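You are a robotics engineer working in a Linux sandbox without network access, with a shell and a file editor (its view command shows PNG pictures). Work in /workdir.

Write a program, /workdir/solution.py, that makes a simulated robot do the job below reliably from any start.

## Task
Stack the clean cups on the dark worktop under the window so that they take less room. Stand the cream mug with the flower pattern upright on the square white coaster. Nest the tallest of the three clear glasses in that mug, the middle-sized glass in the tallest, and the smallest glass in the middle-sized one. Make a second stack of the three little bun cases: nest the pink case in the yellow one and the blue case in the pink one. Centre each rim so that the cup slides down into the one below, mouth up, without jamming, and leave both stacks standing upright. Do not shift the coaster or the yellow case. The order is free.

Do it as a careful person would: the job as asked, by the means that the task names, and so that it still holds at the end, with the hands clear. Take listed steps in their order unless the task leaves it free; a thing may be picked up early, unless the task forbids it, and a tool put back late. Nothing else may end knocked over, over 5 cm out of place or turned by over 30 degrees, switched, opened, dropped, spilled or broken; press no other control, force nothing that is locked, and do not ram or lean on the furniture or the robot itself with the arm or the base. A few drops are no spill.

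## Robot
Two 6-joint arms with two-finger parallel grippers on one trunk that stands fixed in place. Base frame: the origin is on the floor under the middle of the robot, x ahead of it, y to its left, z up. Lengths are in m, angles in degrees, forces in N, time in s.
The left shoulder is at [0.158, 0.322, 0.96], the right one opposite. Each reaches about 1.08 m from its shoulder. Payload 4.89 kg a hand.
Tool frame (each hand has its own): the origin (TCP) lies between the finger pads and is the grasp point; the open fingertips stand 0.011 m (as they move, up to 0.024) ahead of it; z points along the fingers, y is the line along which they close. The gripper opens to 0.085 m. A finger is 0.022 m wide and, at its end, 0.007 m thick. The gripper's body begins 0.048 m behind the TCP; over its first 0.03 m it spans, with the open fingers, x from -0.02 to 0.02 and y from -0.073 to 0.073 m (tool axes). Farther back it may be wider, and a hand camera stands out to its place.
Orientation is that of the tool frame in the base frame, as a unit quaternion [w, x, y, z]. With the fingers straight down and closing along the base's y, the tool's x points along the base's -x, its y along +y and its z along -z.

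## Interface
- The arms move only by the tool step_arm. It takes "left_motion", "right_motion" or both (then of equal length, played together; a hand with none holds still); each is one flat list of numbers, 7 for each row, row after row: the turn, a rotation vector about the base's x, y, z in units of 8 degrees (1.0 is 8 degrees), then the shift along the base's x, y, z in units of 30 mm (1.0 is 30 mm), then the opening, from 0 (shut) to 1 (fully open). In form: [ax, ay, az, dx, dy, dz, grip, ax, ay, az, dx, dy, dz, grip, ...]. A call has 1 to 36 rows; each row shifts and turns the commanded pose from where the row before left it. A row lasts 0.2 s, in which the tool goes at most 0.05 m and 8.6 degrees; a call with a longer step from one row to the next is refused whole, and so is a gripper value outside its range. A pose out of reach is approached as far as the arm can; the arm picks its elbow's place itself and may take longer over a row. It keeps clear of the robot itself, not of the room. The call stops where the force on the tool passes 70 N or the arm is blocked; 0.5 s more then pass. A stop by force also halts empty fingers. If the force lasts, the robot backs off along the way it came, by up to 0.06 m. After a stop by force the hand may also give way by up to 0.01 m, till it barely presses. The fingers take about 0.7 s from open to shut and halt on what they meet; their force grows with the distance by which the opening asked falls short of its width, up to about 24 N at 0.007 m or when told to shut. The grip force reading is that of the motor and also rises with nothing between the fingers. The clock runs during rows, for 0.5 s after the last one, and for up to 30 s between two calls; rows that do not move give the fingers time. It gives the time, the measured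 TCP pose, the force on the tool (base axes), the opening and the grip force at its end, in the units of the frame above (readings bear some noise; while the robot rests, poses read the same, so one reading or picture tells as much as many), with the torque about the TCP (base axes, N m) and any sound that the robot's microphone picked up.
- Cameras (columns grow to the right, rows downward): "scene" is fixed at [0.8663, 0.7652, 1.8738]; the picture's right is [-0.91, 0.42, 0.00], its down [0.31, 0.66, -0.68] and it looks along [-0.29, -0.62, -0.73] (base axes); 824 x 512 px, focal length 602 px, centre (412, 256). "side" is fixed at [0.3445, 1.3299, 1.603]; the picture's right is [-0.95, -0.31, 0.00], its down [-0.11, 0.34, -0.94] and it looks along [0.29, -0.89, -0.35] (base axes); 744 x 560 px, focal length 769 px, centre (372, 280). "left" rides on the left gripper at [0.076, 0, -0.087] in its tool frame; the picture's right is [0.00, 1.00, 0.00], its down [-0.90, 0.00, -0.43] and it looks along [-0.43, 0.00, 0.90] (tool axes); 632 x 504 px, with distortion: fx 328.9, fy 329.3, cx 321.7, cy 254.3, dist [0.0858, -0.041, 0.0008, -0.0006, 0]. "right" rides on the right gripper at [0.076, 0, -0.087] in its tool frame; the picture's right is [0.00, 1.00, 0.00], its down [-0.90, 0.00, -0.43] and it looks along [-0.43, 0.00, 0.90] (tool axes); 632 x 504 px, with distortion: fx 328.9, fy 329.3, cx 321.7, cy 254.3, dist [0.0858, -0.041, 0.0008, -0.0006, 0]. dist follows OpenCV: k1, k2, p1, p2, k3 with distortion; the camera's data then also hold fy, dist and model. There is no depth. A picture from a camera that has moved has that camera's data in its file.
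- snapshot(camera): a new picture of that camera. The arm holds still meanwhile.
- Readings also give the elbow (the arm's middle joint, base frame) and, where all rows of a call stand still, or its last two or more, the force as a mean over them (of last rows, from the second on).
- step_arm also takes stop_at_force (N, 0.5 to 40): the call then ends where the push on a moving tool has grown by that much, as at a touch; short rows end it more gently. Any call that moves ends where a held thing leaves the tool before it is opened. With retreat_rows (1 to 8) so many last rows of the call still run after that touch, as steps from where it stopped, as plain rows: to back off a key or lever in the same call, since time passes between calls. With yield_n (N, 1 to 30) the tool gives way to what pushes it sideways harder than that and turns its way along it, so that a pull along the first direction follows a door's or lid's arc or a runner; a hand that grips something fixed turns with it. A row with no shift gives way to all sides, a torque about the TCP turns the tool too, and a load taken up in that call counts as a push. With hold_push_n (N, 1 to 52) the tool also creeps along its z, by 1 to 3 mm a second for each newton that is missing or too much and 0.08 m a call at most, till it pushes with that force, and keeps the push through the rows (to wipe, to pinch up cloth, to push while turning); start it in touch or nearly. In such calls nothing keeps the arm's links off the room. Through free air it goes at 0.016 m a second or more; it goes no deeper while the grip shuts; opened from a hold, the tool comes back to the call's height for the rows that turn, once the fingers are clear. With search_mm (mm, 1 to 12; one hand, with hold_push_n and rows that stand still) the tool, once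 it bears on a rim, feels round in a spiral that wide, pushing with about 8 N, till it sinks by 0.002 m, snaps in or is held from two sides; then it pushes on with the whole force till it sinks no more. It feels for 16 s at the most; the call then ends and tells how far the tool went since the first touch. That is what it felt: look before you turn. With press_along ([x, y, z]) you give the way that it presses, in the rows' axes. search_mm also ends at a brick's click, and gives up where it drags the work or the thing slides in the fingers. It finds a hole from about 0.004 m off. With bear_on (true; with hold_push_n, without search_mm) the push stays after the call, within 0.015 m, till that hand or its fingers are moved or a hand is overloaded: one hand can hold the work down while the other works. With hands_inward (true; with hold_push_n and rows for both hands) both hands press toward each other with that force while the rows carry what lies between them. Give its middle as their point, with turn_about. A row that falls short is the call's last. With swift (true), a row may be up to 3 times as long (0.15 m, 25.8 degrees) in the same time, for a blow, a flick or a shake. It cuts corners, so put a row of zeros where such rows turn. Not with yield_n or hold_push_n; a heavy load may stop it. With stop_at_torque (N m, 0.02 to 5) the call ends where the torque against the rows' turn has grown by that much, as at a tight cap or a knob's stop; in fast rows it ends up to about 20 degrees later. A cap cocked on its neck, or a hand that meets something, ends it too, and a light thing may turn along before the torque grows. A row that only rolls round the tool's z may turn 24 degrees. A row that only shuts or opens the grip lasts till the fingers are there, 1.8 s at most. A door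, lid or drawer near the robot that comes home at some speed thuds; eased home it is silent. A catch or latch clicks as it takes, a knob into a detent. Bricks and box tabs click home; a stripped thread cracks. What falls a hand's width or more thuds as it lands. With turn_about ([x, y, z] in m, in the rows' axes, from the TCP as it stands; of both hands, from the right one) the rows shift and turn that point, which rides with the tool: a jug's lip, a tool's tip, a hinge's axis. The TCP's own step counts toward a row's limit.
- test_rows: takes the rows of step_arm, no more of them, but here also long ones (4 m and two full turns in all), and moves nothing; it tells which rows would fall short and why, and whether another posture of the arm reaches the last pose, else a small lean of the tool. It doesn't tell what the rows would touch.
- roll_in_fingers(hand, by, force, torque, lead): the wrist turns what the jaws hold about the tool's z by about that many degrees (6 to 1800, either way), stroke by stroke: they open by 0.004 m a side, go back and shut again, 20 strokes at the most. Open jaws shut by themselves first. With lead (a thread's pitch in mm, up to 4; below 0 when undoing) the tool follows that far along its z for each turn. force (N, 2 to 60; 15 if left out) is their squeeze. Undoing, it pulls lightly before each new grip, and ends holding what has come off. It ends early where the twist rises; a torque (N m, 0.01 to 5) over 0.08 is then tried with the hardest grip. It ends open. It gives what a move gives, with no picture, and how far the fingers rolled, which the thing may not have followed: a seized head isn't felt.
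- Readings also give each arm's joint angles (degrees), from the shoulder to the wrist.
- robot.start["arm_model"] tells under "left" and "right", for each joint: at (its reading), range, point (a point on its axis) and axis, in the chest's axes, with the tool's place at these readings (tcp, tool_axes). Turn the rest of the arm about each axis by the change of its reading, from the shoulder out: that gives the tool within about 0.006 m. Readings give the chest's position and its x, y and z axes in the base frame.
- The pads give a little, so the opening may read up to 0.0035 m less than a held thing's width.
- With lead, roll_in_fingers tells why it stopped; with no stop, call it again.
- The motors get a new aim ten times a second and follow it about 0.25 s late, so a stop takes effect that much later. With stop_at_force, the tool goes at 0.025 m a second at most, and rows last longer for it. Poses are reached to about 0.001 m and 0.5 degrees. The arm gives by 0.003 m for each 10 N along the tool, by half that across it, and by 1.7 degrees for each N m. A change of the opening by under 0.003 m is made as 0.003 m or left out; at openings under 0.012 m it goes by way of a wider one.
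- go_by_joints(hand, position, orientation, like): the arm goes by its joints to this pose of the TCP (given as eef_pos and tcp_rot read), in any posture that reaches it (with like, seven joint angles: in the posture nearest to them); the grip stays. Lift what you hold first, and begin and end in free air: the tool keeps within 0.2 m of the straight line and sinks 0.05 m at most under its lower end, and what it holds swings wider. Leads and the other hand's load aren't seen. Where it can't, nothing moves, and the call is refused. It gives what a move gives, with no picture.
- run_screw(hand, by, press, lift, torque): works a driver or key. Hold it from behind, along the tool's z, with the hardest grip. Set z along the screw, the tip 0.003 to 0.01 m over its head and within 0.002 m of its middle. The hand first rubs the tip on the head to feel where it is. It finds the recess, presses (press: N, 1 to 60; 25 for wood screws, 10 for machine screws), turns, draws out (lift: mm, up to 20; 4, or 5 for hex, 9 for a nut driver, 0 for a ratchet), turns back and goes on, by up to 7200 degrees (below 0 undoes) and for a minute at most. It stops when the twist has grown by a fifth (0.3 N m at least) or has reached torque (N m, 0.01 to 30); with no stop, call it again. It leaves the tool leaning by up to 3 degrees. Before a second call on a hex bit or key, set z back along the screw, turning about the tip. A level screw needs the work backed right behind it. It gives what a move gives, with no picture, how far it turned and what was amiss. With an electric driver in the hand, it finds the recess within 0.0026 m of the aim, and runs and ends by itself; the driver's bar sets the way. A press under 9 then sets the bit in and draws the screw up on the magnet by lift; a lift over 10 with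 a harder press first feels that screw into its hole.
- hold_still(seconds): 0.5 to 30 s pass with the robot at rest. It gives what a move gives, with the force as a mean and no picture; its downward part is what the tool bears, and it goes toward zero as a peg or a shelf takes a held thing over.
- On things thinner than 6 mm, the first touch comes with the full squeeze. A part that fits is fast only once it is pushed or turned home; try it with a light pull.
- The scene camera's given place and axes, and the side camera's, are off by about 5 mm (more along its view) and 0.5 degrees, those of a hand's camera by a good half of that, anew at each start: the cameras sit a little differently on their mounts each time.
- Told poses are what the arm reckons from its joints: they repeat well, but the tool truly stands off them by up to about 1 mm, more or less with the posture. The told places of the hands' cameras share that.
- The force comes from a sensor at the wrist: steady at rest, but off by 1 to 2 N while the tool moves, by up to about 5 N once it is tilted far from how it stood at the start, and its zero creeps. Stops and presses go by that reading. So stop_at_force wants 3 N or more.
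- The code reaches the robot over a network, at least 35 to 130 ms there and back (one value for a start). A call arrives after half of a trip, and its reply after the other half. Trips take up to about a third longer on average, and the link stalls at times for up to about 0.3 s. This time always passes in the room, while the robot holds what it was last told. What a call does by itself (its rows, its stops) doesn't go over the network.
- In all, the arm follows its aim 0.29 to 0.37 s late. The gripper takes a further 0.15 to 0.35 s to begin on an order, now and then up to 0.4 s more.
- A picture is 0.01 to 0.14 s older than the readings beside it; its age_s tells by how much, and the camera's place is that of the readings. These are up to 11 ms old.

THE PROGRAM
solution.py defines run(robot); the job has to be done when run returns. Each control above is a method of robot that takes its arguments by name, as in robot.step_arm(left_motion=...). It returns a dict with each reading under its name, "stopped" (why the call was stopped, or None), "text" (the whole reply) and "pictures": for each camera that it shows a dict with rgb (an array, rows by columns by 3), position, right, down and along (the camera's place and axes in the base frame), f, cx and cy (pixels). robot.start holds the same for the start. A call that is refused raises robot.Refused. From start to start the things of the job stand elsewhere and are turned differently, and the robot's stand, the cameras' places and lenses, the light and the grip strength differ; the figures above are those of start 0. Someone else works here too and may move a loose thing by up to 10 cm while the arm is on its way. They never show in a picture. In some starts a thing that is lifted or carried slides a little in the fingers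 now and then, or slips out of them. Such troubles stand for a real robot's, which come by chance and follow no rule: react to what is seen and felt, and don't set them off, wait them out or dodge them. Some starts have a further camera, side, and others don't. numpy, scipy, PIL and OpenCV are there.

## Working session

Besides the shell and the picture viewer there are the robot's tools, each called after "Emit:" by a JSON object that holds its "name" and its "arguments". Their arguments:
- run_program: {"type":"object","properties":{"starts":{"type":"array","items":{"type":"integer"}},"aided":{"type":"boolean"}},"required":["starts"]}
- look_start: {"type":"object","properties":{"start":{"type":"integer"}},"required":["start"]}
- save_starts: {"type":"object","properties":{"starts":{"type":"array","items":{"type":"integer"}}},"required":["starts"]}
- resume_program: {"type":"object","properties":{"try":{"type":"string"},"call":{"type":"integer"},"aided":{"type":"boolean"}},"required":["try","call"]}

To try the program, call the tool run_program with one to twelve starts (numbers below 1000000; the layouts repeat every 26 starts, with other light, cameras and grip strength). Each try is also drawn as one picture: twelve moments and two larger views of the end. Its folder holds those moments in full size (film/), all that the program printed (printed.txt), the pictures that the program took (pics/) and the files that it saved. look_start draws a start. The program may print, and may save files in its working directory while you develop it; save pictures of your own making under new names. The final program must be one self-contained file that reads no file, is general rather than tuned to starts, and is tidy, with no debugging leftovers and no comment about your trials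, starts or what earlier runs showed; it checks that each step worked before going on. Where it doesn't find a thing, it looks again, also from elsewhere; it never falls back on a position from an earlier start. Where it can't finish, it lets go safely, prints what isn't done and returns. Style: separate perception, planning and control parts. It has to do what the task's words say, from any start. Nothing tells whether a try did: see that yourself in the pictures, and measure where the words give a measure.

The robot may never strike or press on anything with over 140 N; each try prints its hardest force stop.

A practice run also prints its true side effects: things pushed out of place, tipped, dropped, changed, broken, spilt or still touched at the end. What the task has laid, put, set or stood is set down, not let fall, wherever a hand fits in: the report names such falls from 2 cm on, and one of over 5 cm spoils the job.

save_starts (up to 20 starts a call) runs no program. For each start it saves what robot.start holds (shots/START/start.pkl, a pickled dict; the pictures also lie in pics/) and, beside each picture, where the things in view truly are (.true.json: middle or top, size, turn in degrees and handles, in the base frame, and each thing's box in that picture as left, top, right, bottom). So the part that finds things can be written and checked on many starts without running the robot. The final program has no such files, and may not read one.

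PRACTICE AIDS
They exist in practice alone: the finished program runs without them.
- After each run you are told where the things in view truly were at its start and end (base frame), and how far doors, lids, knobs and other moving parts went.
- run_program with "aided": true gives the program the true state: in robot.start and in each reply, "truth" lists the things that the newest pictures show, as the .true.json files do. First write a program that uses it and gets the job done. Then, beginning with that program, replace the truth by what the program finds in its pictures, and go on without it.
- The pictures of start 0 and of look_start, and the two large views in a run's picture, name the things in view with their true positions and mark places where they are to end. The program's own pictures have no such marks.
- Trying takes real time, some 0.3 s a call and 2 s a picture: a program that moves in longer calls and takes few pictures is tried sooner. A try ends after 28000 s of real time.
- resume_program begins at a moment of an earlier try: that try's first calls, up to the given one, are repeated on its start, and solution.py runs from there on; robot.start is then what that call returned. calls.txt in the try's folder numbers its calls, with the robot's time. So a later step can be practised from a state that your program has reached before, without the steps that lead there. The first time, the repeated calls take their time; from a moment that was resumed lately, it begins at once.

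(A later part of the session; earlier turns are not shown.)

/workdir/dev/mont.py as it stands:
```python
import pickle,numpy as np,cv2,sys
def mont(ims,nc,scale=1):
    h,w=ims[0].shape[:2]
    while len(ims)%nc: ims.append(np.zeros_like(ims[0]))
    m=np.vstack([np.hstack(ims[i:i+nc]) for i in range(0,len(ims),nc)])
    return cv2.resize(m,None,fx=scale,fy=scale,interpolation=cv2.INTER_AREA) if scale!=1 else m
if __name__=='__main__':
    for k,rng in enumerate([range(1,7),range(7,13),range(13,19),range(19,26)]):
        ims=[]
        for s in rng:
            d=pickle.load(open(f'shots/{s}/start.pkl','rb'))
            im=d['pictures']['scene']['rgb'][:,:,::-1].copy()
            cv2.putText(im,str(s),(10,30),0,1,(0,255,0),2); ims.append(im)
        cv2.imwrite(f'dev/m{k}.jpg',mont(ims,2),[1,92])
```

Emit:
{"name": "run_program", "arguments": {"starts": [66,67,68,69,70,71,72,73,74,75,76,77]}}

```text
start 66: the program ran to its end; ended at 254 s after 161 calls; force stops 0; side effects: none; picture: runs/018_start66/film.png
truly, at the start (base frame, m): flowered mug middle [0.843, 0.296, 0.959], turned -107.0 degrees; coaster middle [0.736, 0.017, 0.912], turned -162.0 degrees; tumbler middle [0.773, 0.151, 0.96], turned 81.0 degrees; sill mug top [0.848, 0.314, 0.916], turned -107.0 degrees; juice glass middle [0.667, -0.088, 0.95], turned -76.0 degrees; tumbler top [0.773, 0.151, 0.919], turned 81.0 degrees; sherry glass middle [0.791, -0.198, 0.945], turned -8.0 degrees; juice glass top [0.667, -0.088, 0.919], turned -76.0 degrees; bun case middle [0.857, -0.29, 0.926], turned 23.0 degrees; bun case top [0.721, -0.333, 0.914], turned 164.0 degrees; bun case middle [0.886, -0.173, 0.926], turned 166.0 degrees; bun case top [0.857, -0.29, 0.914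], turned 23.0 degrees
truly, at the end (base frame, m): flowered mug middle [0.74, -0.001, 0.964], turned -78.0 degrees; coaster middle [0.736, 0.017, 0.912], turned -162.0 degrees; tumbler middle [0.737, 0.019, 0.971], turned 126.0 degrees; sill mug top [0.736, 0.017, 0.921], turned -78.0 degrees; juice glass middle [0.737, 0.02, 0.97], turned -12.0 degrees; tumbler top [0.737, 0.019, 0.93], turned 126.0 degrees; sherry glass middle [0.737, 0.02, 0.975], turned 65.0 degrees; juice glass top [0.737, 0.02, 0.939], turned -12.0 degrees; bun case middle [0.721, -0.335, 0.938], turned 21.0 degrees; bun case top [0.721, -0.335, 0.914], turned 164.0 degrees; bun case middle [0.721, -0.335, 0.951], turned 156.0 degrees; bun case top [0.721, -0.334, 0.926], turned 21.0 degrees; bun case middle [0.721, -0.335, 0.926], turned 164.0 degrees; washing machine start button middle [0.609, -0.368, 0.762], slid to -0.0 (shut 0.0, open 0.002)
truly, parts that move: washing machine soap drawer slides from 0 (shut) to 200 (open) mm: 0 at the start, 0 to 0 on the way, 0 at the end; washing machine power button slides from 0 (shut) to 2 (open) mm: -0 at the start, -0 to -0 on the way, -0 at the end; washing machine start button slides from 0 (shut) to 2 (open) mm: -0 at the start, -0 to -0 on the way, -0 at the end; washing machine program dial turns from 0 (shut) to 315 (open) degrees: -0 at the start, -0 to -0 on the way, -0 at the end
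Trying again: the tall glass is not where it was.

start 67: the program ran to its end; ended at 257 s after 171 calls; force stops 0; side effects: none; picture: runs/018_start67/film.png
truly, at the start (base frame, m): flowered mug middle [1.037, 0.149, 0.959], turned 157.0 degrees; coaster middle [0.904, -0.006, 0.912], turned 99.0 degrees; tumbler middle [0.811, 0.27, 0.96], turned -163.0 degrees; sill mug top [1.054, 0.142, 0.916], turned 157.0 degrees; juice glass middle [0.783, 0.119, 0.95], turned 58.0 degrees; tumbler top [0.811, 0.27, 0.919], turned -163.0 degrees; sherry glass middle [0.722, -0.184, 0.945], turned 171.0 degrees; juice glass top [0.783, 0.119, 0.919], turned 58.0 degrees; bun case middle [0.856, -0.333, 0.926], turned -132.0 degrees; bun case top [0.733, -0.262, 0.914], turned -178.0 degrees; bun case middle [0.929, -0.166, 0.926], turned -167.0 degrees; bun case top [0.856, -0.333, 0.914], turned -132.0 degrees; bun case middle [0.733, -0.262, 0.926], turned -178.0 degrees
truly, at the end (base frame, m): flowered mug middle [0.887, 0.005, 0.964], turned 146.0 degrees; coaster middle [0.904, -0.006, 0.912], turned 99.0 degrees; tumbler middle [0.904, -0.007, 0.971], turned 173.0 degrees; sill mug top [0.903, -0.005, 0.921], turned 146.0 degrees; juice glass middle [0.905, -0.009, 0.97], turned 44.0 degrees; tumbler top [0.904, -0.007, 0.93], turned 173.0 degrees; sherry glass middle [0.905, -0.009, 0.975], turned -162.0 degrees; juice glass top [0.905, -0.009, 0.939], turned 44.0 degrees; bun case middle [0.732, -0.263, 0.938], turned -130.0 degrees; bun case top [0.732, -0.263, 0.914], turned -179.0 degrees; bun case middle [0.732, -0.262, 0.951], turned -176.0 degrees; bun case top [0.732, -0.263, 0.927], turned -130.0 degrees; bun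 case middle [0.732, -0.263, 0.926], turned -179.0 degrees
truly, parts that move: washing machine soap drawer slides from 0 (shut) to 200 (open) mm: 0 at the start, 0 to 0 on the way, 0 at the end; washing machine start button slides from 0 (shut) to 2 (open) mm: -0 at the start, -0 to -0 on the way, -0 at the end; washing machine power button slides from 0 (shut) to 2 (open) mm: -0 at the start, -0 to -0 on the way, -0 at the end; washing machine program dial turns from 0 (shut) to 315 (open) degrees: -0 at the start, -0 to -0 on the way, -0 at the end
Trying again: the tall glass has slid in the fingers.

start 68: the program ran to its end; ended at 248 s after 152 calls; force stops 0; side effects: none; picture: runs/018_start68/film.png
truly, at the start (base frame, m): flowered mug middle [0.828, 0.158, 0.959], turned 151.0 degrees; coaster middle [0.892, -0.055, 0.912], turned -10.0 degrees; tumbler middle [0.99, 0.127, 0.96], turned -27.0 degrees; sill mug top [0.844, 0.149, 0.916], turned 151.0 degrees; juice glass middle [0.794, -0.102, 0.95], turned 87.0 degrees; tumbler top [0.99, 0.127, 0.919], turned -27.0 degrees; sherry glass middle [0.885, -0.221, 0.945], turned 9.0 degrees; juice glass top [0.794, -0.102, 0.919], turned 87.0 degrees; bun case middle [1.011, -0.399, 0.926], turned 156.0 degrees; bun case top [0.809, -0.315, 0.914], turned 127.0 degrees; bun case middle [1.014, 0.005, 0.926], turned -98.0 degrees; bun case top [1.011, -0.399, 0.914], turned 156.0 degrees; microwave start button middle [0.824, -0.532, 1.341], slid to -0.0 (shut 0.0, open 0.002)
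truly, at the end (base frame, m): flowered mug middle [0.877, -0.043, 0.964], turned 141.0 degrees; coaster middle [0.892, -0.055, 0.912], turned -10.0 degrees; tumbler middle [0.893, -0.055, 0.971], turned -39.0 degrees; sill mug top [0.892, -0.055, 0.921], turned 141.0 degrees; juice glass middle [0.894, -0.056, 0.97], turned 94.0 degrees; tumbler top [0.893, -0.055, 0.93], turned -39.0 degrees; sherry glass middle [0.894, -0.056, 0.975], turned 43.0 degrees; juice glass top [0.894, -0.056, 0.939], turned 94.0 degrees; bun case middle [0.807, -0.316, 0.938], turned 163.0 degrees; bun case top [0.807, -0.316, 0.914], turned 126.0 degrees; bun case middle [0.806, -0.317, 0.951], turned -118.0 degrees; bun case top [0.807, -0.316, 0.926], turned 163.0 degrees; microwave start button middle [0.824, -0.532, 1.341], slid to -0.0 (shut 0.0, open 0.002); bun case middle [0.807, -0.316, 0.926], turned 126.0 degrees; microwave stop button middle [0.868, -0.532, 1.341], slid to -0.0 (shut 0.0, open 0.002); microwave time dial middle [0.846, -0.523, 1.437], turned to 0.0 degrees (shut 0.0, open 330.0)
truly, parts that move: microwave start button slides from 0 (shut) to 2 (open) mm: -0 at the start, -0 to -0 on the way, -0 at the end; washing machine soap drawer slides from 0 (shut) to 200 (open) mm: 0 at the start, 0 to 0 on the way, 0 at the end; washing machine program dial turns from 0 (shut) to 315 (open) degrees: -0 at the start, -0 to -0 on the way, -0 at the end; microwave stop button slides from 0 (shut) to 2 (open) mm: -0 at the start, -0 to -0 on the way, -0 at the end; microwave time dial turns from 0 (shut) to 330 (open) degrees: 0 at the start, 0 to 0 on the way, 0 at the end; washing machine power button slides from 0 (shut) to 2 (open) mm: -0 at the start, -0 to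 -0 on the way, -0 at the end; washing machine start button slides from 0 (shut) to 2 (open) mm: -0 at the start, -0 to -0 on the way, -0 at the end

start 69: the program ran to its end; ended at 414 s after 244 calls; force stops 0; side effects: none; picture: runs/018_start69/film.png
truly, at the start (base frame, m): flowered mug middle [0.979, 0.142, 0.959], turned 119.0 degrees; coaster middle [0.901, 0.001, 0.912], turned 11.0 degrees; tumbler middle [0.813, 0.214, 0.96], turned -170.0 degrees; sill mug top [0.988, 0.126, 0.916], turned 119.0 degrees; juice glass middle [0.713, -0.075, 0.95], turned -139.0 degrees; tumbler top [0.813, 0.214, 0.919], turned -170.0 degrees; sherry glass middle [0.81, -0.207, 0.945], turned -151.0 degrees; juice glass top [0.713, -0.075, 0.919], turned -139.0 degrees; bun case middle [0.92, -0.253, 0.926], turned 89.0 degrees; bun case top [0.833, -0.361, 0.914], turned -45.0 degrees; bun case middle [0.937, -0.125, 0.926], turned -4.0 degrees; bun case top [0.92, -0.253, 0.914], turned 89.0 degrees
truly, at the end (base frame, m): flowered mug middle [0.892, 0.017, 0.964], turned 119.0 degrees; coaster middle [0.901, 0.001, 0.912], turned 11.0 degrees; tumbler middle [0.902, 0.001, 0.971], turned -175.0 degrees; sill mug top [0.901, 0.001, 0.921], turned 119.0 degrees; juice glass middle [0.902, -0.001, 0.97], turned -123.0 degrees; tumbler top [0.902, 0.001, 0.93], turned -175.0 degrees; sherry glass middle [0.902, -0.001, 0.975], turned -123.0 degrees; juice glass top [0.902, -0.001, 0.939], turned -123.0 degrees; bun case middle [0.832, -0.362, 0.938], turned 81.0 degrees; bun case top [0.832, -0.362, 0.914], turned -46.0 degrees; bun case middle [0.832, -0.362, 0.95], turned -17.0 degrees; bun case top [0.832, -0.362, 0.926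], turned 81.0 degrees; microwave start button middle [0.774, -0.482, 1.341], slid to -0.0 (shut 0.0, open 0.002); microwave stop button middle [0.818, -0.482, 1.341], slid to -0.0 (shut 0.0, open 0.002); bun case middle [0.832, -0.362, 0.926], turned -46.0 degrees
truly, parts that move: washing machine soap drawer slides from 0 (shut) to 200 (open) mm: 0 at the start, 0 to 0 on the way, 0 at the end; washing machine program dial turns from 0 (shut) to 315 (open) degrees: -0 at the start, -0 to -0 on the way, -0 at the end; microwave start button slides from 0 (shut) to 2 (open) mm: -0 at the start, -0 to -0 on the way, -0 at the end; microwave stop button slides from 0 (shut) to 2 (open) mm: -0 at the start, -0 to -0 on the way, -0 at the end; washing machine start button slides from 0 (shut) to 2 (open) mm: -0 at the start, -0 to -0 on the way, -0 at the end; washing machine power button slides from 0 (shut) to 2 (open) mm: -0 at the start, -0 to -0 on the way, -0 at the end
Trying again: stopped in row 8 (left hand): the held thing left the tool.
Trying again: the tall glass is not where it was.
Trying again: the small glass has slid in the fingers.

start 70: the program ran to its end; ended at 233 s after 150 calls; force stops 0; side effects: none; picture: runs/018_start70/film.png
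truly, at the start (base frame, m): flowered mug middle [1.041, 0.108, 0.959], turned 7.0 degrees; coaster middle [0.893, -0.012, 0.912], turned -68.0 degrees; tumbler middle [0.734, 0.064, 0.96], turned -43.0 degrees; sill mug top [1.022, 0.106, 0.916], turned 7.0 degrees; juice glass middle [0.741, -0.045, 0.95], turned 100.0 degrees; tumbler top [0.734, 0.064, 0.919], turned -43.0 degrees; sherry glass middle [0.865, -0.215, 0.945], turned -82.0 degrees; juice glass top [0.741, -0.045, 0.919], turned 100.0 degrees; bun case middle [0.921, -0.343, 0.926], turned -161.0 degrees; bun case top [0.787, -0.364, 0.914], turned 5.0 degrees; bun case middle [0.92, -0.14, 0.926], turned 180.0 degrees; bun case top [0.921, -0.343, 0.914], turned -161.0 degrees
truly, at the end (base frame, m): flowered mug middle [0.912, -0.012, 0.964], turned 2.0 degrees; coaster middle [0.893, -0.012, 0.912], turned -68.0 degrees; tumbler middle [0.892, -0.013, 0.971], turned -42.0 degrees; sill mug top [0.893, -0.012, 0.921], turned 2.0 degrees; juice glass middle [0.892, -0.014, 0.97], turned 111.0 degrees; tumbler top [0.892, -0.013, 0.93], turned -42.0 degrees; sherry glass middle [0.892, -0.014, 0.975], turned -44.0 degrees; juice glass top [0.892, -0.014, 0.939], turned 111.0 degrees; bun case middle [0.786, -0.365, 0.938], turned -164.0 degrees; bun case top [0.786, -0.365, 0.914], turned 6.0 degrees; bun case middle [0.786, -0.365, 0.95], turned 162.0 degrees; bun case top [0.786, -0.365, 0.926], turned -164.0 degrees; microwave start button middle [0.774, -0.482, 1.341], slid to -0.0 (shut 0.0, open 0.002); microwave stop button middle [0.818, -0.482, 1.341], slid to -0.0 (shut 0.0, open 0.002); bun case middle [0.786, -0.365, 0.926], turned 6.0 degrees; microwave time dial middle [0.796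, -0.473, 1.437], turned to 0.0 degrees (shut 0.0, open 330.0)
truly, parts that move: washing machine soap drawer slides from 0 (shut) to 200 (open) mm: 0 at the start, 0 to 0 on the way, 0 at the end; washing machine program dial turns from 0 (shut) to 315 (open) degrees: -0 at the start, -0 to -0 on the way, -0 at the end; microwave start button slides from 0 (shut) to 2 (open) mm: -0 at the start, -0 to -0 on the way, -0 at the end; microwave stop button slides from 0 (shut) to 2 (open) mm: -0 at the start, -0 to -0 on the way, -0 at the end; microwave time dial turns from 0 (shut) to 330 (open) degrees: 0 at the start, 0 to 0 on the way, 0 at the end; washing machine power button slides from 0 (shut) to 2 (open) mm: -0 at the start, -0 to -0 on the way, -0 at the end; washing machine start button slides from 0 (shut) to 2 (open) mm: -0 at the start, -0 to -0 on the way, -0 at the end

start 71: the program ran to its end; ended at 353 s after 229 calls; force stops 0; side effects: none; picture: runs/018_start71/film.png
truly, at the start (base frame, m): flowered mug middle [0.966, 0.156, 0.959], turned -3.0 degrees; coaster middle [0.87, 0.01, 0.912], turned 180.0 degrees; tumbler middle [0.751, 0.187, 0.96], turned -97.0 degrees; sill mug top [0.947, 0.157, 0.916], turned -3.0 degrees; juice glass middle [0.861, 0.127, 0.95], turned -98.0 degrees; tumbler top [0.751, 0.187, 0.919], turned -97.0 degrees; sherry glass middle [0.738, 0.021, 0.945], turned 24.0 degrees; juice glass top [0.861, 0.127, 0.919], turned -98.0 degrees; bun case middle [0.817, -0.228, 0.926], turned -166.0 degrees; bun case top [0.78, -0.354, 0.914], turned -61.0 degrees; bun case middle [0.788, -0.095, 0.926], turned 111.0 degrees; bun case top [0.817, -0.228, 0.914], turned -166.0 degrees
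truly, at the end (base frame, m): flowered mug middle [0.886, 0.005, 0.964], turned -6.0 degrees; coaster middle [0.868, 0.007, 0.912], turned -180.0 degrees; tumbler middle [0.867, 0.009, 0.971], turned -102.0 degrees; sill mug top [0.868, 0.007, 0.921], turned -6.0 degrees; juice glass middle [0.867, 0.01, 0.97], turned -94.0 degrees; tumbler top [0.867, 0.009, 0.93], turned -102.0 degrees; sherry glass middle [0.867, 0.01, 0.975], turned 35.0 degrees; juice glass top [0.867, 0.01, 0.939], turned -94.0 degrees; bun case middle [0.779, -0.354, 0.939], turned 177.0 degrees; bun case top [0.779, -0.354, 0.914], turned -62.0 degrees; bun case middle [0.779, -0.354, 0.952], turned 85.0 degrees; bun case top [0.778, -0.355, 0.927], turned 177.0 degrees; microwave start button middle [0.724, -0.482, 1.341], slid to -0.0 (shut 0.0, open 0.002); microwave stop button middle [0.768, -0.482, 1.341], slid to -0.0 (shut 0.0, open 0.002); microwave time dial middle [0.746, -0.473, 1.437], turned to 0.0 degrees (shut 0.0, open 330.0); bun case middle [0.779, -0.354, 0.926], turned -62.0 degrees
truly, parts that move: washing machine soap drawer slides from 0 (shut) to 200 (open) mm: 0 at the start, 0 to 0 on the way, 0 at the end; microwave start button slides from 0 (shut) to 2 (open) mm: -0 at the start, -0 to -0 on the way, -0 at the end; microwave stop button slides from 0 (shut) to 2 (open) mm: -0 at the start, -0 to -0 on the way, -0 at the end; microwave time dial turns from 0 (shut) to 330 (open) degrees: 0 at the start, 0 to 0 on the way, 0 at the end; washing machine program dial turns from 0 (shut) to 315 (open) degrees: -0 at the start, -0 to -0 on the way, -0 at the end
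Trying again: stopped in row 11 (left hand): the held thing left the tool.
Trying again: the mug has slid in the fingers.

start 72: the program ran to its end; ended at 385 s after 217 calls; force stops 0; side effects: none; picture: runs/018_start72/film.png
truly, at the start (base frame, m): flowered mug middle [0.886, 0.187, 0.959], turned -138.0 degrees; coaster middle [1.052, 0.108, 0.912], turned -87.0 degrees; tumbler middle [0.858, -0.022, 0.96], turned -2.0 degrees; sill mug top [0.9, 0.2, 0.916], turned -138.0 degrees; juice glass middle [0.958, -0.032, 0.95], turned -15.0 degrees; tumbler top [0.858, -0.022, 0.919], turned -2.0 degrees; sherry glass middle [0.884, -0.208, 0.945], turned -134.0 degrees; juice glass top [0.958, -0.032, 0.919], turned -15.0 degrees; bun case middle [1.007, -0.406, 0.926], turned 53.0 degrees; bun case top [0.83, -0.322, 0.914], turned 57.0 degrees; bun case middle [0.795, -0.191, 0.926], turned -104.0 degrees; bun case top [1.007, -0.406, 0.914], turned 53.0 degrees
truly, at the end (base frame, m): flowered mug middle [1.035, 0.097, 0.964], turned -145.0 degrees; coaster middle [1.052, 0.108, 0.912], turned -87.0 degrees; tumbler middle [1.052, 0.108, 0.971], turned 0.0 degrees; sill mug top [1.05, 0.108, 0.921], turned -145.0 degrees; juice glass middle [1.053, 0.108, 0.97], turned -10.0 degrees; tumbler top [1.053, 0.108, 0.93], turned 0.0 degrees; sherry glass middle [1.053, 0.108, 0.975], turned -113.0 degrees; juice glass top [1.054, 0.108, 0.939], turned -10.0 degrees; bun case middle [0.829, -0.323, 0.938], turned 60.0 degrees; bun case top [0.829, -0.323, 0.914], turned 57.0 degrees; bun case middle [0.829, -0.323, 0.951], turned -110.0 degrees; bun case top [0.829, -0.323, 0.927], turned 60.0 degrees; microwave start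 button middle [0.824, -0.532, 1.341], slid to -0.0 (shut 0.0, open 0.002); bun case middle [0.829, -0.323, 0.926], turned 57.0 degrees; microwave stop button middle [0.868, -0.532, 1.341], slid to -0.0 (shut 0.0, open 0.002)
truly, parts that move: washing machine soap drawer slides from 0 (shut) to 200 (open) mm: 0 at the start, 0 to 0 on the way, 0 at the end; washing machine program dial turns from 0 (shut) to 315 (open) degrees: -0 at the start, -0 to -0 on the way, -0 at the end; microwave start button slides from 0 (shut) to 2 (open) mm: -0 at the start, -0 to -0 on the way, -0 at the end; microwave stop button slides from 0 (shut) to 2 (open) mm: -0 at the start, -0 to -0 on the way, -0 at the end; washing machine power button slides from 0 (shut) to 2 (open) mm: -0 at the start, -0 to -0 on the way, -0 at the end; washing machine start button slides from 0 (shut) to 2 (open) mm: -0 at the start, -0 to -0 on the way, -0 at the end
Trying again: the small glass is not where it was.
Trying again: the tall glass has slid in the fingers.

start 73: the program ran to its end; ended at 306 s after 181 calls; force stops 0; side effects: none; picture: runs/018_start73/film.png
truly, at the start (base frame, m): flowered mug middle [0.798, 0.137, 0.959], turned -158.0 degrees; coaster middle [1.044, 0.059, 0.912], turned -88.0 degrees; tumbler middle [0.809, 0.318, 0.96], turned -104.0 degrees; sill mug top [0.815, 0.144, 0.916], turned -158.0 degrees; juice glass middle [0.801, -0.073, 0.95], turned 32.0 degrees; tumbler top [0.809, 0.318, 0.919], turned -104.0 degrees; sherry glass middle [0.799, 0.004, 0.945], turned 93.0 degrees; juice glass top [0.801, -0.073, 0.919], turned 32.0 degrees; bun case middle [0.964, -0.326, 0.926], turned 91.0 degrees; bun case top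 [0.809, -0.38, 0.914], turned 25.0 degrees; bun case middle [0.892, -0.181, 0.926], turned -111.0 degrees; bun case top [0.964, -0.326, 0.914], turned 91.0 degrees
truly, at the end (base frame, m): flowered mug middle [1.026, 0.053, 0.964], turned -157.0 degrees; coaster middle [1.044, 0.059, 0.912], turned -87.0 degrees; tumbler middle [1.044, 0.059, 0.971], turned -121.0 degrees; sill mug top [1.043, 0.06, 0.921], turned -157.0 degrees; juice glass middle [1.044, 0.058, 0.97], turned 45.0 degrees; tumbler top [1.044, 0.059, 0.93], turned -121.0 degrees; sherry glass middle [1.044, 0.058, 0.975], turned 122.0 degrees; juice glass top [1.044, 0.058, 0.939], turned 45.0 degrees; bun case middle [0.807, -0.381, 0.939], turned 84.0 degrees; bun case top [0.807, -0.381, 0.914], turned 25.0 degrees; bun case middle [0.807, -0.381, 0.953], turned -123.0 degrees; bun case top [0.807, -0.381, 0.927], turned 84.0 degrees; microwave start button middle [0.774, -0.482, 1.341], slid to -0.0 (shut 0.0, open 0.002); microwave stop button middle [0.818, -0.482, 1.341], slid to -0.0 (shut 0.0, open 0.002); bun case middle [0.807, -0.381, 0.926], turned 25.0 degrees
truly, parts that move: washing machine soap drawer slides from 0 (shut) to 200 (open) mm: 0 at the start, 0 to 0 on the way, 0 at the end; washing machine program dial turns from 0 (shut) to 315 (open) degrees: -0 at the start, -0 to -0 on the way, -0 at the end; microwave start button slides from 0 (shut) to 2 (open) mm: -0 at the start, -0 to -0 on the way, -0 at the end; microwave stop button slides from 0 (shut) to 2 (open) mm: -0 at the start, -0 to -0 on the way, -0 at the end; washing machine start button slides from 0 (shut) to 2 (open) mm: -0 at the start, -0 to -0 on the way, -0 at the end; washing machine power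 button slides from 0 (shut) to 2 (open) mm: -0 at the start, -0 to -0 on the way, -0 at the end
Trying again: the mug is not where it was.

start 74: the program ran to its end; ended at 352 s after 202 calls; force stops 0; side effects: none; picture: runs/018_start74/film.png
truly, at the start (base frame, m): flowered mug middle [1.048, 0.241, 0.959], turned 9.0 degrees; coaster middle [0.824, 0.14, 0.912], turned -76.0 degrees; tumbler middle [0.765, 0.257, 0.96], turned -5.0 degrees; sill mug top [1.03, 0.238, 0.916], turned 9.0 degrees; juice glass middle [0.821, 0.002, 0.95], turned 160.0 degrees; tumbler top [0.765, 0.257, 0.919], turned -5.0 degrees; sherry glass middle [0.721, -0.205, 0.945], turned 62.0 degrees; juice glass top [0.821, 0.002, 0.919], turned 160.0 degrees; bun case middle [0.938, -0.298, 0.926], turned -87.0 degrees; bun case top [0.822, -0.367, 0.914], turned -145.0 degrees; bun case middle [0.736, -0.113, 0.926], turned 113.0 degrees; bun case top [0.938, -0.298, 0.914], turned -87.0 degrees
truly, at the end (base frame, m): flowered mug middle [0.842, 0.143, 0.964], turned 1.0 degrees; coaster middle [0.824, 0.14, 0.912], turned -76.0 degrees; tumbler middle [0.822, 0.142, 0.971], turned -20.0 degrees; sill mug top [0.824, 0.142, 0.921], turned 1.0 degrees; juice glass middle [0.824, 0.141, 0.97], turned 162.0 degrees; tumbler top [0.822, 0.142, 0.93], turned -20.0 degrees; sherry glass middle [0.824, 0.141, 0.975], turned 84.0 degrees; juice glass top [0.824, 0.141, 0.939], turned 162.0 degrees; bun case middle [0.82, -0.367, 0.938], turned -92.0 degrees; bun case top [0.821, -0.367, 0.914], turned -144.0 degrees; bun case middle [0.82, -0.367, 0.951], turned 101.0 degrees; bun case top [0.821, -0.367, 0.926], turned -92.0 degrees; microwave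 start button middle [0.774, -0.482, 1.341], slid to -0.0 (shut 0.0, open 0.002); microwave stop button middle [0.818, -0.482, 1.341], slid to -0.0 (shut 0.0, open 0.002); microwave time dial middle [0.796, -0.473, 1.437], turned to 0.0 degrees (shut 0.0, open 330.0); bun case middle [0.821, -0.367, 0.926], turned -144.0 degrees
truly, parts that move: washing machine soap drawer slides from 0 (shut) to 200 (open) mm: 0 at the start, 0 to 0 on the way, 0 at the end; washing machine program dial turns from 0 (shut) to 315 (open) degrees: -0 at the start, -0 to -0 on the way, -0 at the end; microwave start button slides from 0 (shut) to 2 (open) mm: -0 at the start, -0 to -0 on the way, -0 at the end; microwave stop button slides from 0 (shut) to 2 (open) mm: -0 at the start, -0 to -0 on the way, -0 at the end; microwave time dial turns from 0 (shut) to 330 (open) degrees: 0 at the start, 0 to 0 on the way, 0 at the end; washing machine power button slides from 0 (shut) to 2 (open) mm: -0 at the start, -0 to -0 on the way, -0 at the end
Trying again: the blue case is not where it was.
Trying again: the mug has slid in the fingers.

start 75: the program ran to its end; ended at 226 s after 147 calls; force stops 0; side effects: none; picture: runs/018_start75/film.png
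truly, at the start (base frame, m): flowered mug middle [0.934, 0.284, 0.959], turned -163.0 degrees; coaster middle [0.801, 0.094, 0.912], turned 173.0 degrees; tumbler middle [0.936, 0.107, 0.96], turned -91.0 degrees; sill mug top [0.952, 0.29, 0.916], turned -163.0 degrees; juice glass middle [0.748, -0.021, 0.95], turned -103.0 degrees; tumbler top [0.936, 0.107, 0.919], turned -91.0 degrees; sherry glass middle [0.753, -0.165, 0.945], turned -32.0 degrees; juice glass top [0.748, -0.021, 0.919], turned -103.0 degrees; bun case middle [0.928, -0.374, 0.926], turned 38.0 degrees; bun case top [0.699, -0.384, 0.914], turned 90.0 degrees; bun case middle [0.844, -0.215, 0.926], turned 21.0 degrees; bun case top [0.928, -0.374, 0.914], turned 38.0 degrees; microwave start button middle [0.724, -0.482, 1.341], slid to -0.0 (shut 0.0, open 0.002); microwave stop button middle [0.768, -0.482, 1.341], slid to -0.0 (shut 0.0, open 0.002); microwave time dial middle [0.746, -0.473, 1.437], turned to 0.0 degrees (shut 0.0, open 330.0)
truly, at the end (base frame, m): flowered mug middle [0.781, 0.093, 0.964], turned -179.0 degrees; coaster middle [0.801, 0.094, 0.912], turned 173.0 degrees; tumbler middle [0.8, 0.093, 0.971], turned -95.0 degrees; sill mug top [0.799, 0.094, 0.921], turned -179.0 degrees; juice glass middle [0.801, 0.092, 0.97], turned -99.0 degrees; tumbler top [0.8, 0.093, 0.93], turned -95.0 degrees; sherry glass middle [0.801, 0.092, 0.975], turned -21.0 degrees; juice glass top [0.801, 0.092, 0.939], turned -99.0 degrees; bun case middle [0.698, -0.385, 0.938], turned 32.0 degrees; bun case top [0.699, -0.385, 0.914], turned 88.0 degrees; bun case middle [0.698, -0.385, 0.952], turned 7.0 degrees; bun case top [0.698, -0.385, 0.926], turned 32.0 degrees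; microwave start button middle [0.724, -0.482, 1.341], slid to -0.0 (shut 0.0, open 0.002); microwave stop button middle [0.768, -0.482, 1.341], slid to -0.0 (shut 0.0, open 0.002); bun case middle [0.699, -0.385, 0.926], turned 88.0 degrees; microwave time dial middle [0.746, -0.473, 1.437], turned to 0.0 degrees (shut 0.0, open 330.0)
truly, parts that move: microwave start button slides from 0 (shut) to 2 (open) mm: -0 at the start, -0 to -0 on the way, -0 at the end; microwave stop button slides from 0 (shut) to 2 (open) mm: -0 at the start, -0 to -0 on the way, -0 at the end; microwave time dial turns from 0 (shut) to 330 (open) degrees: 0 at the start, 0 to 0 on the way, 0 at the end; washing machine soap drawer slides from 0 (shut) to 200 (open) mm: 0 at the start, 0 to 0 on the way, 0 at the end; washing machine program dial turns from 0 (shut) to 315 (open) degrees: -0 at the start, -0 to -0 on the way, -0 at the end; washing machine power button slides from 0 (shut) to 2 (open) mm: -0 at the start, -0 to -0 on the way, -0 at the end; toaster lever slides from 0 (shut) to 74 (open) mm: -0 at the start, -0 to -0 on the way, -0 at the end

start 76: the program ran to its end; ended at 246 s after 151 calls; force stops 0; side effects: none; picture: runs/018_start76/film.png
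truly, at the start (base frame, m): flowered mug middle [0.94, 0.234, 0.959], turned 23.0 degrees; coaster middle [0.85, 0.016, 0.912], turned 106.0 degrees; tumbler middle [0.674, 0.272, 0.96], turned 128.0 degrees; sill mug top [0.923, 0.227, 0.916], turned 23.0 degrees; juice glass middle [0.668, -0.094, 0.95], turned -169.0 degrees; tumbler top [0.674, 0.272, 0.919], turned 128.0 degrees; sherry glass middle [0.789, -0.215, 0.945], turned -105.0 degrees; juice glass top [0.668, -0.094, 0.919], turned -169.0 degrees; bun case middle [0.84, -0.389, 0.926], turned 52.0 degrees; bun case top [0.675, -0.365, 0.914], turned -53.0 degrees; bun case middle [0.879, -0.12, 0.926], turned 55.0 degrees; bun case top [0.84, -0.389, 0.914], turned 52.0 degrees; bun case middle [0.675, -0.365, 0.926], turned -53.0 degrees
truly, at the end (base frame, m): flowered mug middle [0.868, 0.015, 0.964], turned -4.0 degrees; coaster middle [0.85, 0.016, 0.912], turned 106.0 degrees; tumbler middle [0.848, 0.016, 0.971], turned 99.0 degrees; sill mug top [0.849, 0.016, 0.921], turned -4.0 degrees; juice glass middle [0.847, 0.015, 0.97], turned -172.0 degrees; tumbler top [0.848, 0.016, 0.93], turned 99.0 degrees; sherry glass middle [0.847, 0.015, 0.975], turned -95.0 degrees; juice glass top [0.847, 0.015, 0.939], turned -172.0 degrees; bun case middle [0.673, -0.366, 0.938], turned 49.0 degrees; bun case top [0.673, -0.366, 0.914], turned -52.0 degrees; bun case middle [0.673, -0.366, 0.951], turned 36.0 degrees; bun case top [0.673, -0.366, 0.927], turned 49.0 degrees; bun case middle [0.673, -0.366, 0.926], turned -52.0 degrees; washing machine start button middle [0.609, -0.318, 0.762], slid to -0.0 (shut 0.0, open 0.002)
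truly, parts that move: washing machine soap drawer slides from 0 (shut) to 200 (open) mm: 0 at the start, 0 to 0 on the way, 0 at the end; washing machine start button slides from 0 (shut) to 2 (open) mm: -0 at the start, -0 to -0 on the way, -0 at the end; washing machine power button slides from 0 (shut) to 2 (open) mm: -0 at the start, -0 to -0 on the way, -0 at the end; washing machine program dial turns from 0 (shut) to 315 (open) degrees: -0 at the start, -0 to -0 on the way, -0 at the end; toaster cancel button slides from 0 (shut) to 2 (open) mm: -0 at the start, -0 to -0 on the way, -0 at the end

start 77: the program ran to its end; ended at 540 s after 275 calls; force stops 0; side effects: none; picture: runs/018_start77/film.png
truly, at the start (base frame, m): flowered mug middle [0.997, 0.28, 0.959], turned 136.0 degrees; coaster middle [0.883, -0.028, 0.912], turned -13.0 degrees; tumbler middle [0.772, 0.303, 0.96], turned 5.0 degrees; sill mug top [1.01, 0.267, 0.916], turned 136.0 degrees; juice glass middle [0.77, 0.169, 0.95], turned -112.0 degrees; tumbler top [0.772, 0.303, 0.919], turned 5.0 degrees; sherry glass middle [0.763, -0.2, 0.945], turned 79.0 degrees; juice glass top [0.77, 0.169, 0.919], turned -112.0 degrees; bun case middle [0.919, -0.34, 0.926], turned -16.0 degrees; bun case top [0.815, -0.385, 0.914], turned 9.0 degrees; bun case middle [0.907, -0.203, 0.926], turned -55.0 degrees; bun case top [0.919, -0.34, 0.914], turned -16.0 degrees; microwave start button middle [0.774, -0.482, 1.341], slid to -0.0 (shut 0.0, open 0.002)
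truly, at the end (base frame, m): flowered mug middle [0.874, -0.011, 0.964], turned 119.0 degrees; coaster middle [0.883, -0.028, 0.912], turned -13.0 degrees; tumbler middle [0.884, -0.028, 0.971], turned -6.0 degrees; sill mug top [0.883, -0.028, 0.921], turned 119.0 degrees; juice glass middle [0.882, -0.028, 0.97], turned -120.0 degrees; tumbler top [0.884, -0.028, 0.93], turned -6.0 degrees; sherry glass middle [0.882, -0.028, 0.975], turned 86.0 degrees; juice glass top [0.882, -0.028, 0.939], turned -120.0 degrees; bun case middle [0.813, -0.386, 0.939], turned -16.0 degrees; bun case top [0.813, -0.386, 0.914], turned 11.0 degrees; bun case middle [0.813, -0.386, 0.952], turned -64.0 degrees; bun case top [0.813, -0.386, 0.928], turned -16.0 degrees; microwave start button middle [0.774, -0.482, 1.341], slid to -0.0 (shut 0.0, open 0.002); microwave stop button middle [0.818, -0.482, 1.341], slid to -0.0 (shut 0.0, open 0.002); microwave time dial middle [0.796, -0.473, 1.437], turned to 0.0 degrees (shut 0.0, open 330.0); bun case middle [0.813, -0.386, 0.926], turned 11.0 degrees
truly, parts that move: microwave start button slides from 0 (shut) to 2 (open) mm: -0 at the start, -0 to -0 on the way, -0 at the end; washing machine soap drawer slides from 0 (shut) to 200 (open) mm: 0 at the start, 0 to 0 on the way, 0 at the end; washing machine program dial turns from 0 (shut) to 315 (open) degrees: -0 at the start, -0 to -0 on the way, -0 at the end; microwave stop button slides from 0 (shut) to 2 (open) mm: -0 at the start, -0 to -0 on the way, -0 at the end; microwave time dial turns from 0 (shut) to 330 (open) degrees: 0 at the start, 0 to 0 on the way, 0 at the end; washing machine power button slides from 0 (shut) to 2 (open) mm: -0 at the start, -0 to -0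 on the way, -0 at the end; washing machine start button slides from 0 (shut) to 2 (open) mm: -0 at the start, -0 to -0 on the way, -0 at the end
Trying again: stopped in row 6 (left hand): the held thing left the tool.
Trying again: the small glass is not where it was.
Trying again: stopped in row 5 (left hand): the held thing left the tool.
```

```bash
cd /workdir; ls runs/018_start77/film; python -c "
import cv2,numpy as np,glob
ims=[]
for s in (71,77):
    im=cv2.imread(f'runs/018_start{s}/film.png'); ims.append(cv2.resize(im[780:1000,0:420],None,fx=2,fy=2,interpolation=cv2.INTER_CUBIC))
cv2.imwrite('dev/z.png',np.vstack(ims))"
```

```text
00_0s.png
01_22s.png
02_47s.png
03_93s.png
04_114s.png
05_149s.png
06_200s.png
07_257s.png
08_311s.png
09_389s.png
10_460s.png
11_540s.png
```

View /workdir/dev/z.png

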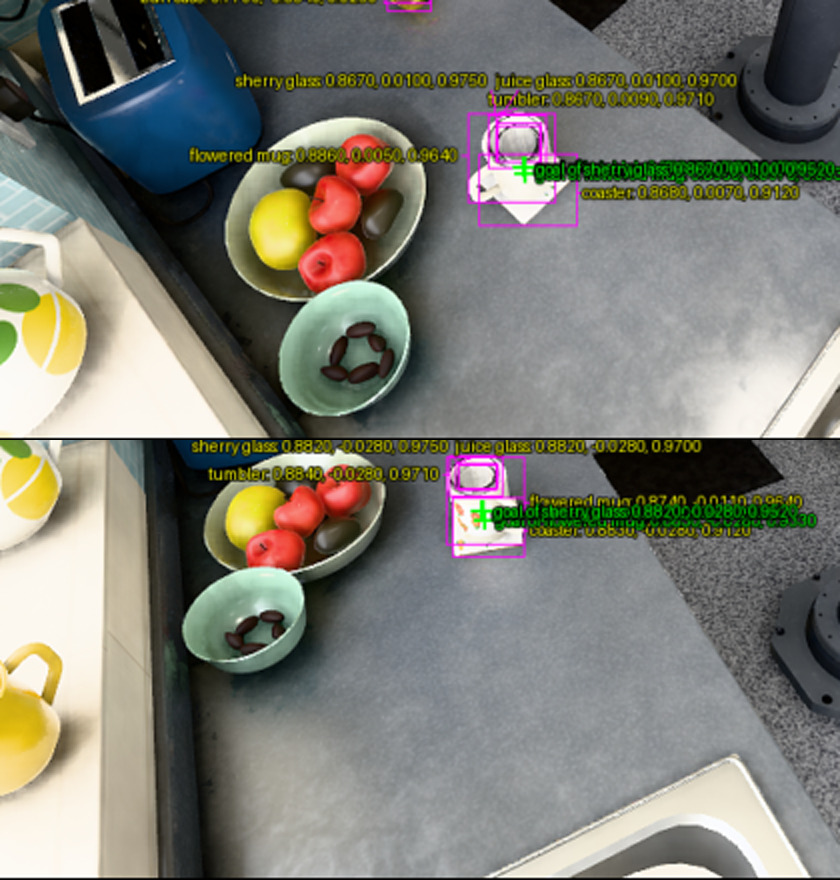

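```bash
cd /workdir; ls runs/017_start64/pics/*.png | xargs -n1 basename | tr '\n' ' ' | cut -c1-900; python -c "
import cv2,numpy as np,glob,sys
sys.path.insert(0,'dev')
from mont import mont
fs=[f for f in sorted(glob.glob('runs/017_start64/pics/*.png')) if 56<=int(f.split('/')[-1][:3])<=80][:9]
ims=[]
for f in fs:
    im=cv2.imread(f); cv2.putText(im,f.split('/')[-1],(8,24),0,.7,(0,0,255),2); ims.append(im)
cv2.imwrite('dev/z.jpg',mont(ims,3),[1,90])"
```

```text
000_left.png 000_right.png 000_scene.png 000_side.png 003_left.png 005_left.png 008_left.png 013_right.png 015_right.png 018_right.png 023_left.png 025_left.png 027_left.png 030_left.png 032_left.png 034_left.png 037_left.png 039_left.png 046_left.png 053_left.png 056_left.png 058_left.png 060_left.png 063_left.png 065_left.png 067_left.png 072_left.png 075_left.png 077_left.png 079_left.png 083_right.png 085_right.png 088_right.png 092_right.png 094_right.png 097_right.png 104_left.png 106_left.png 108_left.png 112_left.png 117_right.png 122_left.png 124_left.png 126_left.png 129_left.png 131_left.png 133_left.png 135_left.png 137_left.png 143_left.png 147_right.png 149_right.png 151_right.png 153_right.png 155_right.png 157_right.png 159_right.png 162_right.png 167_right.png 169_right.png 171_right.png 174_right.png 176_right.png 178_right.png 180_right.png 182_right.png 184_right.png 
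```

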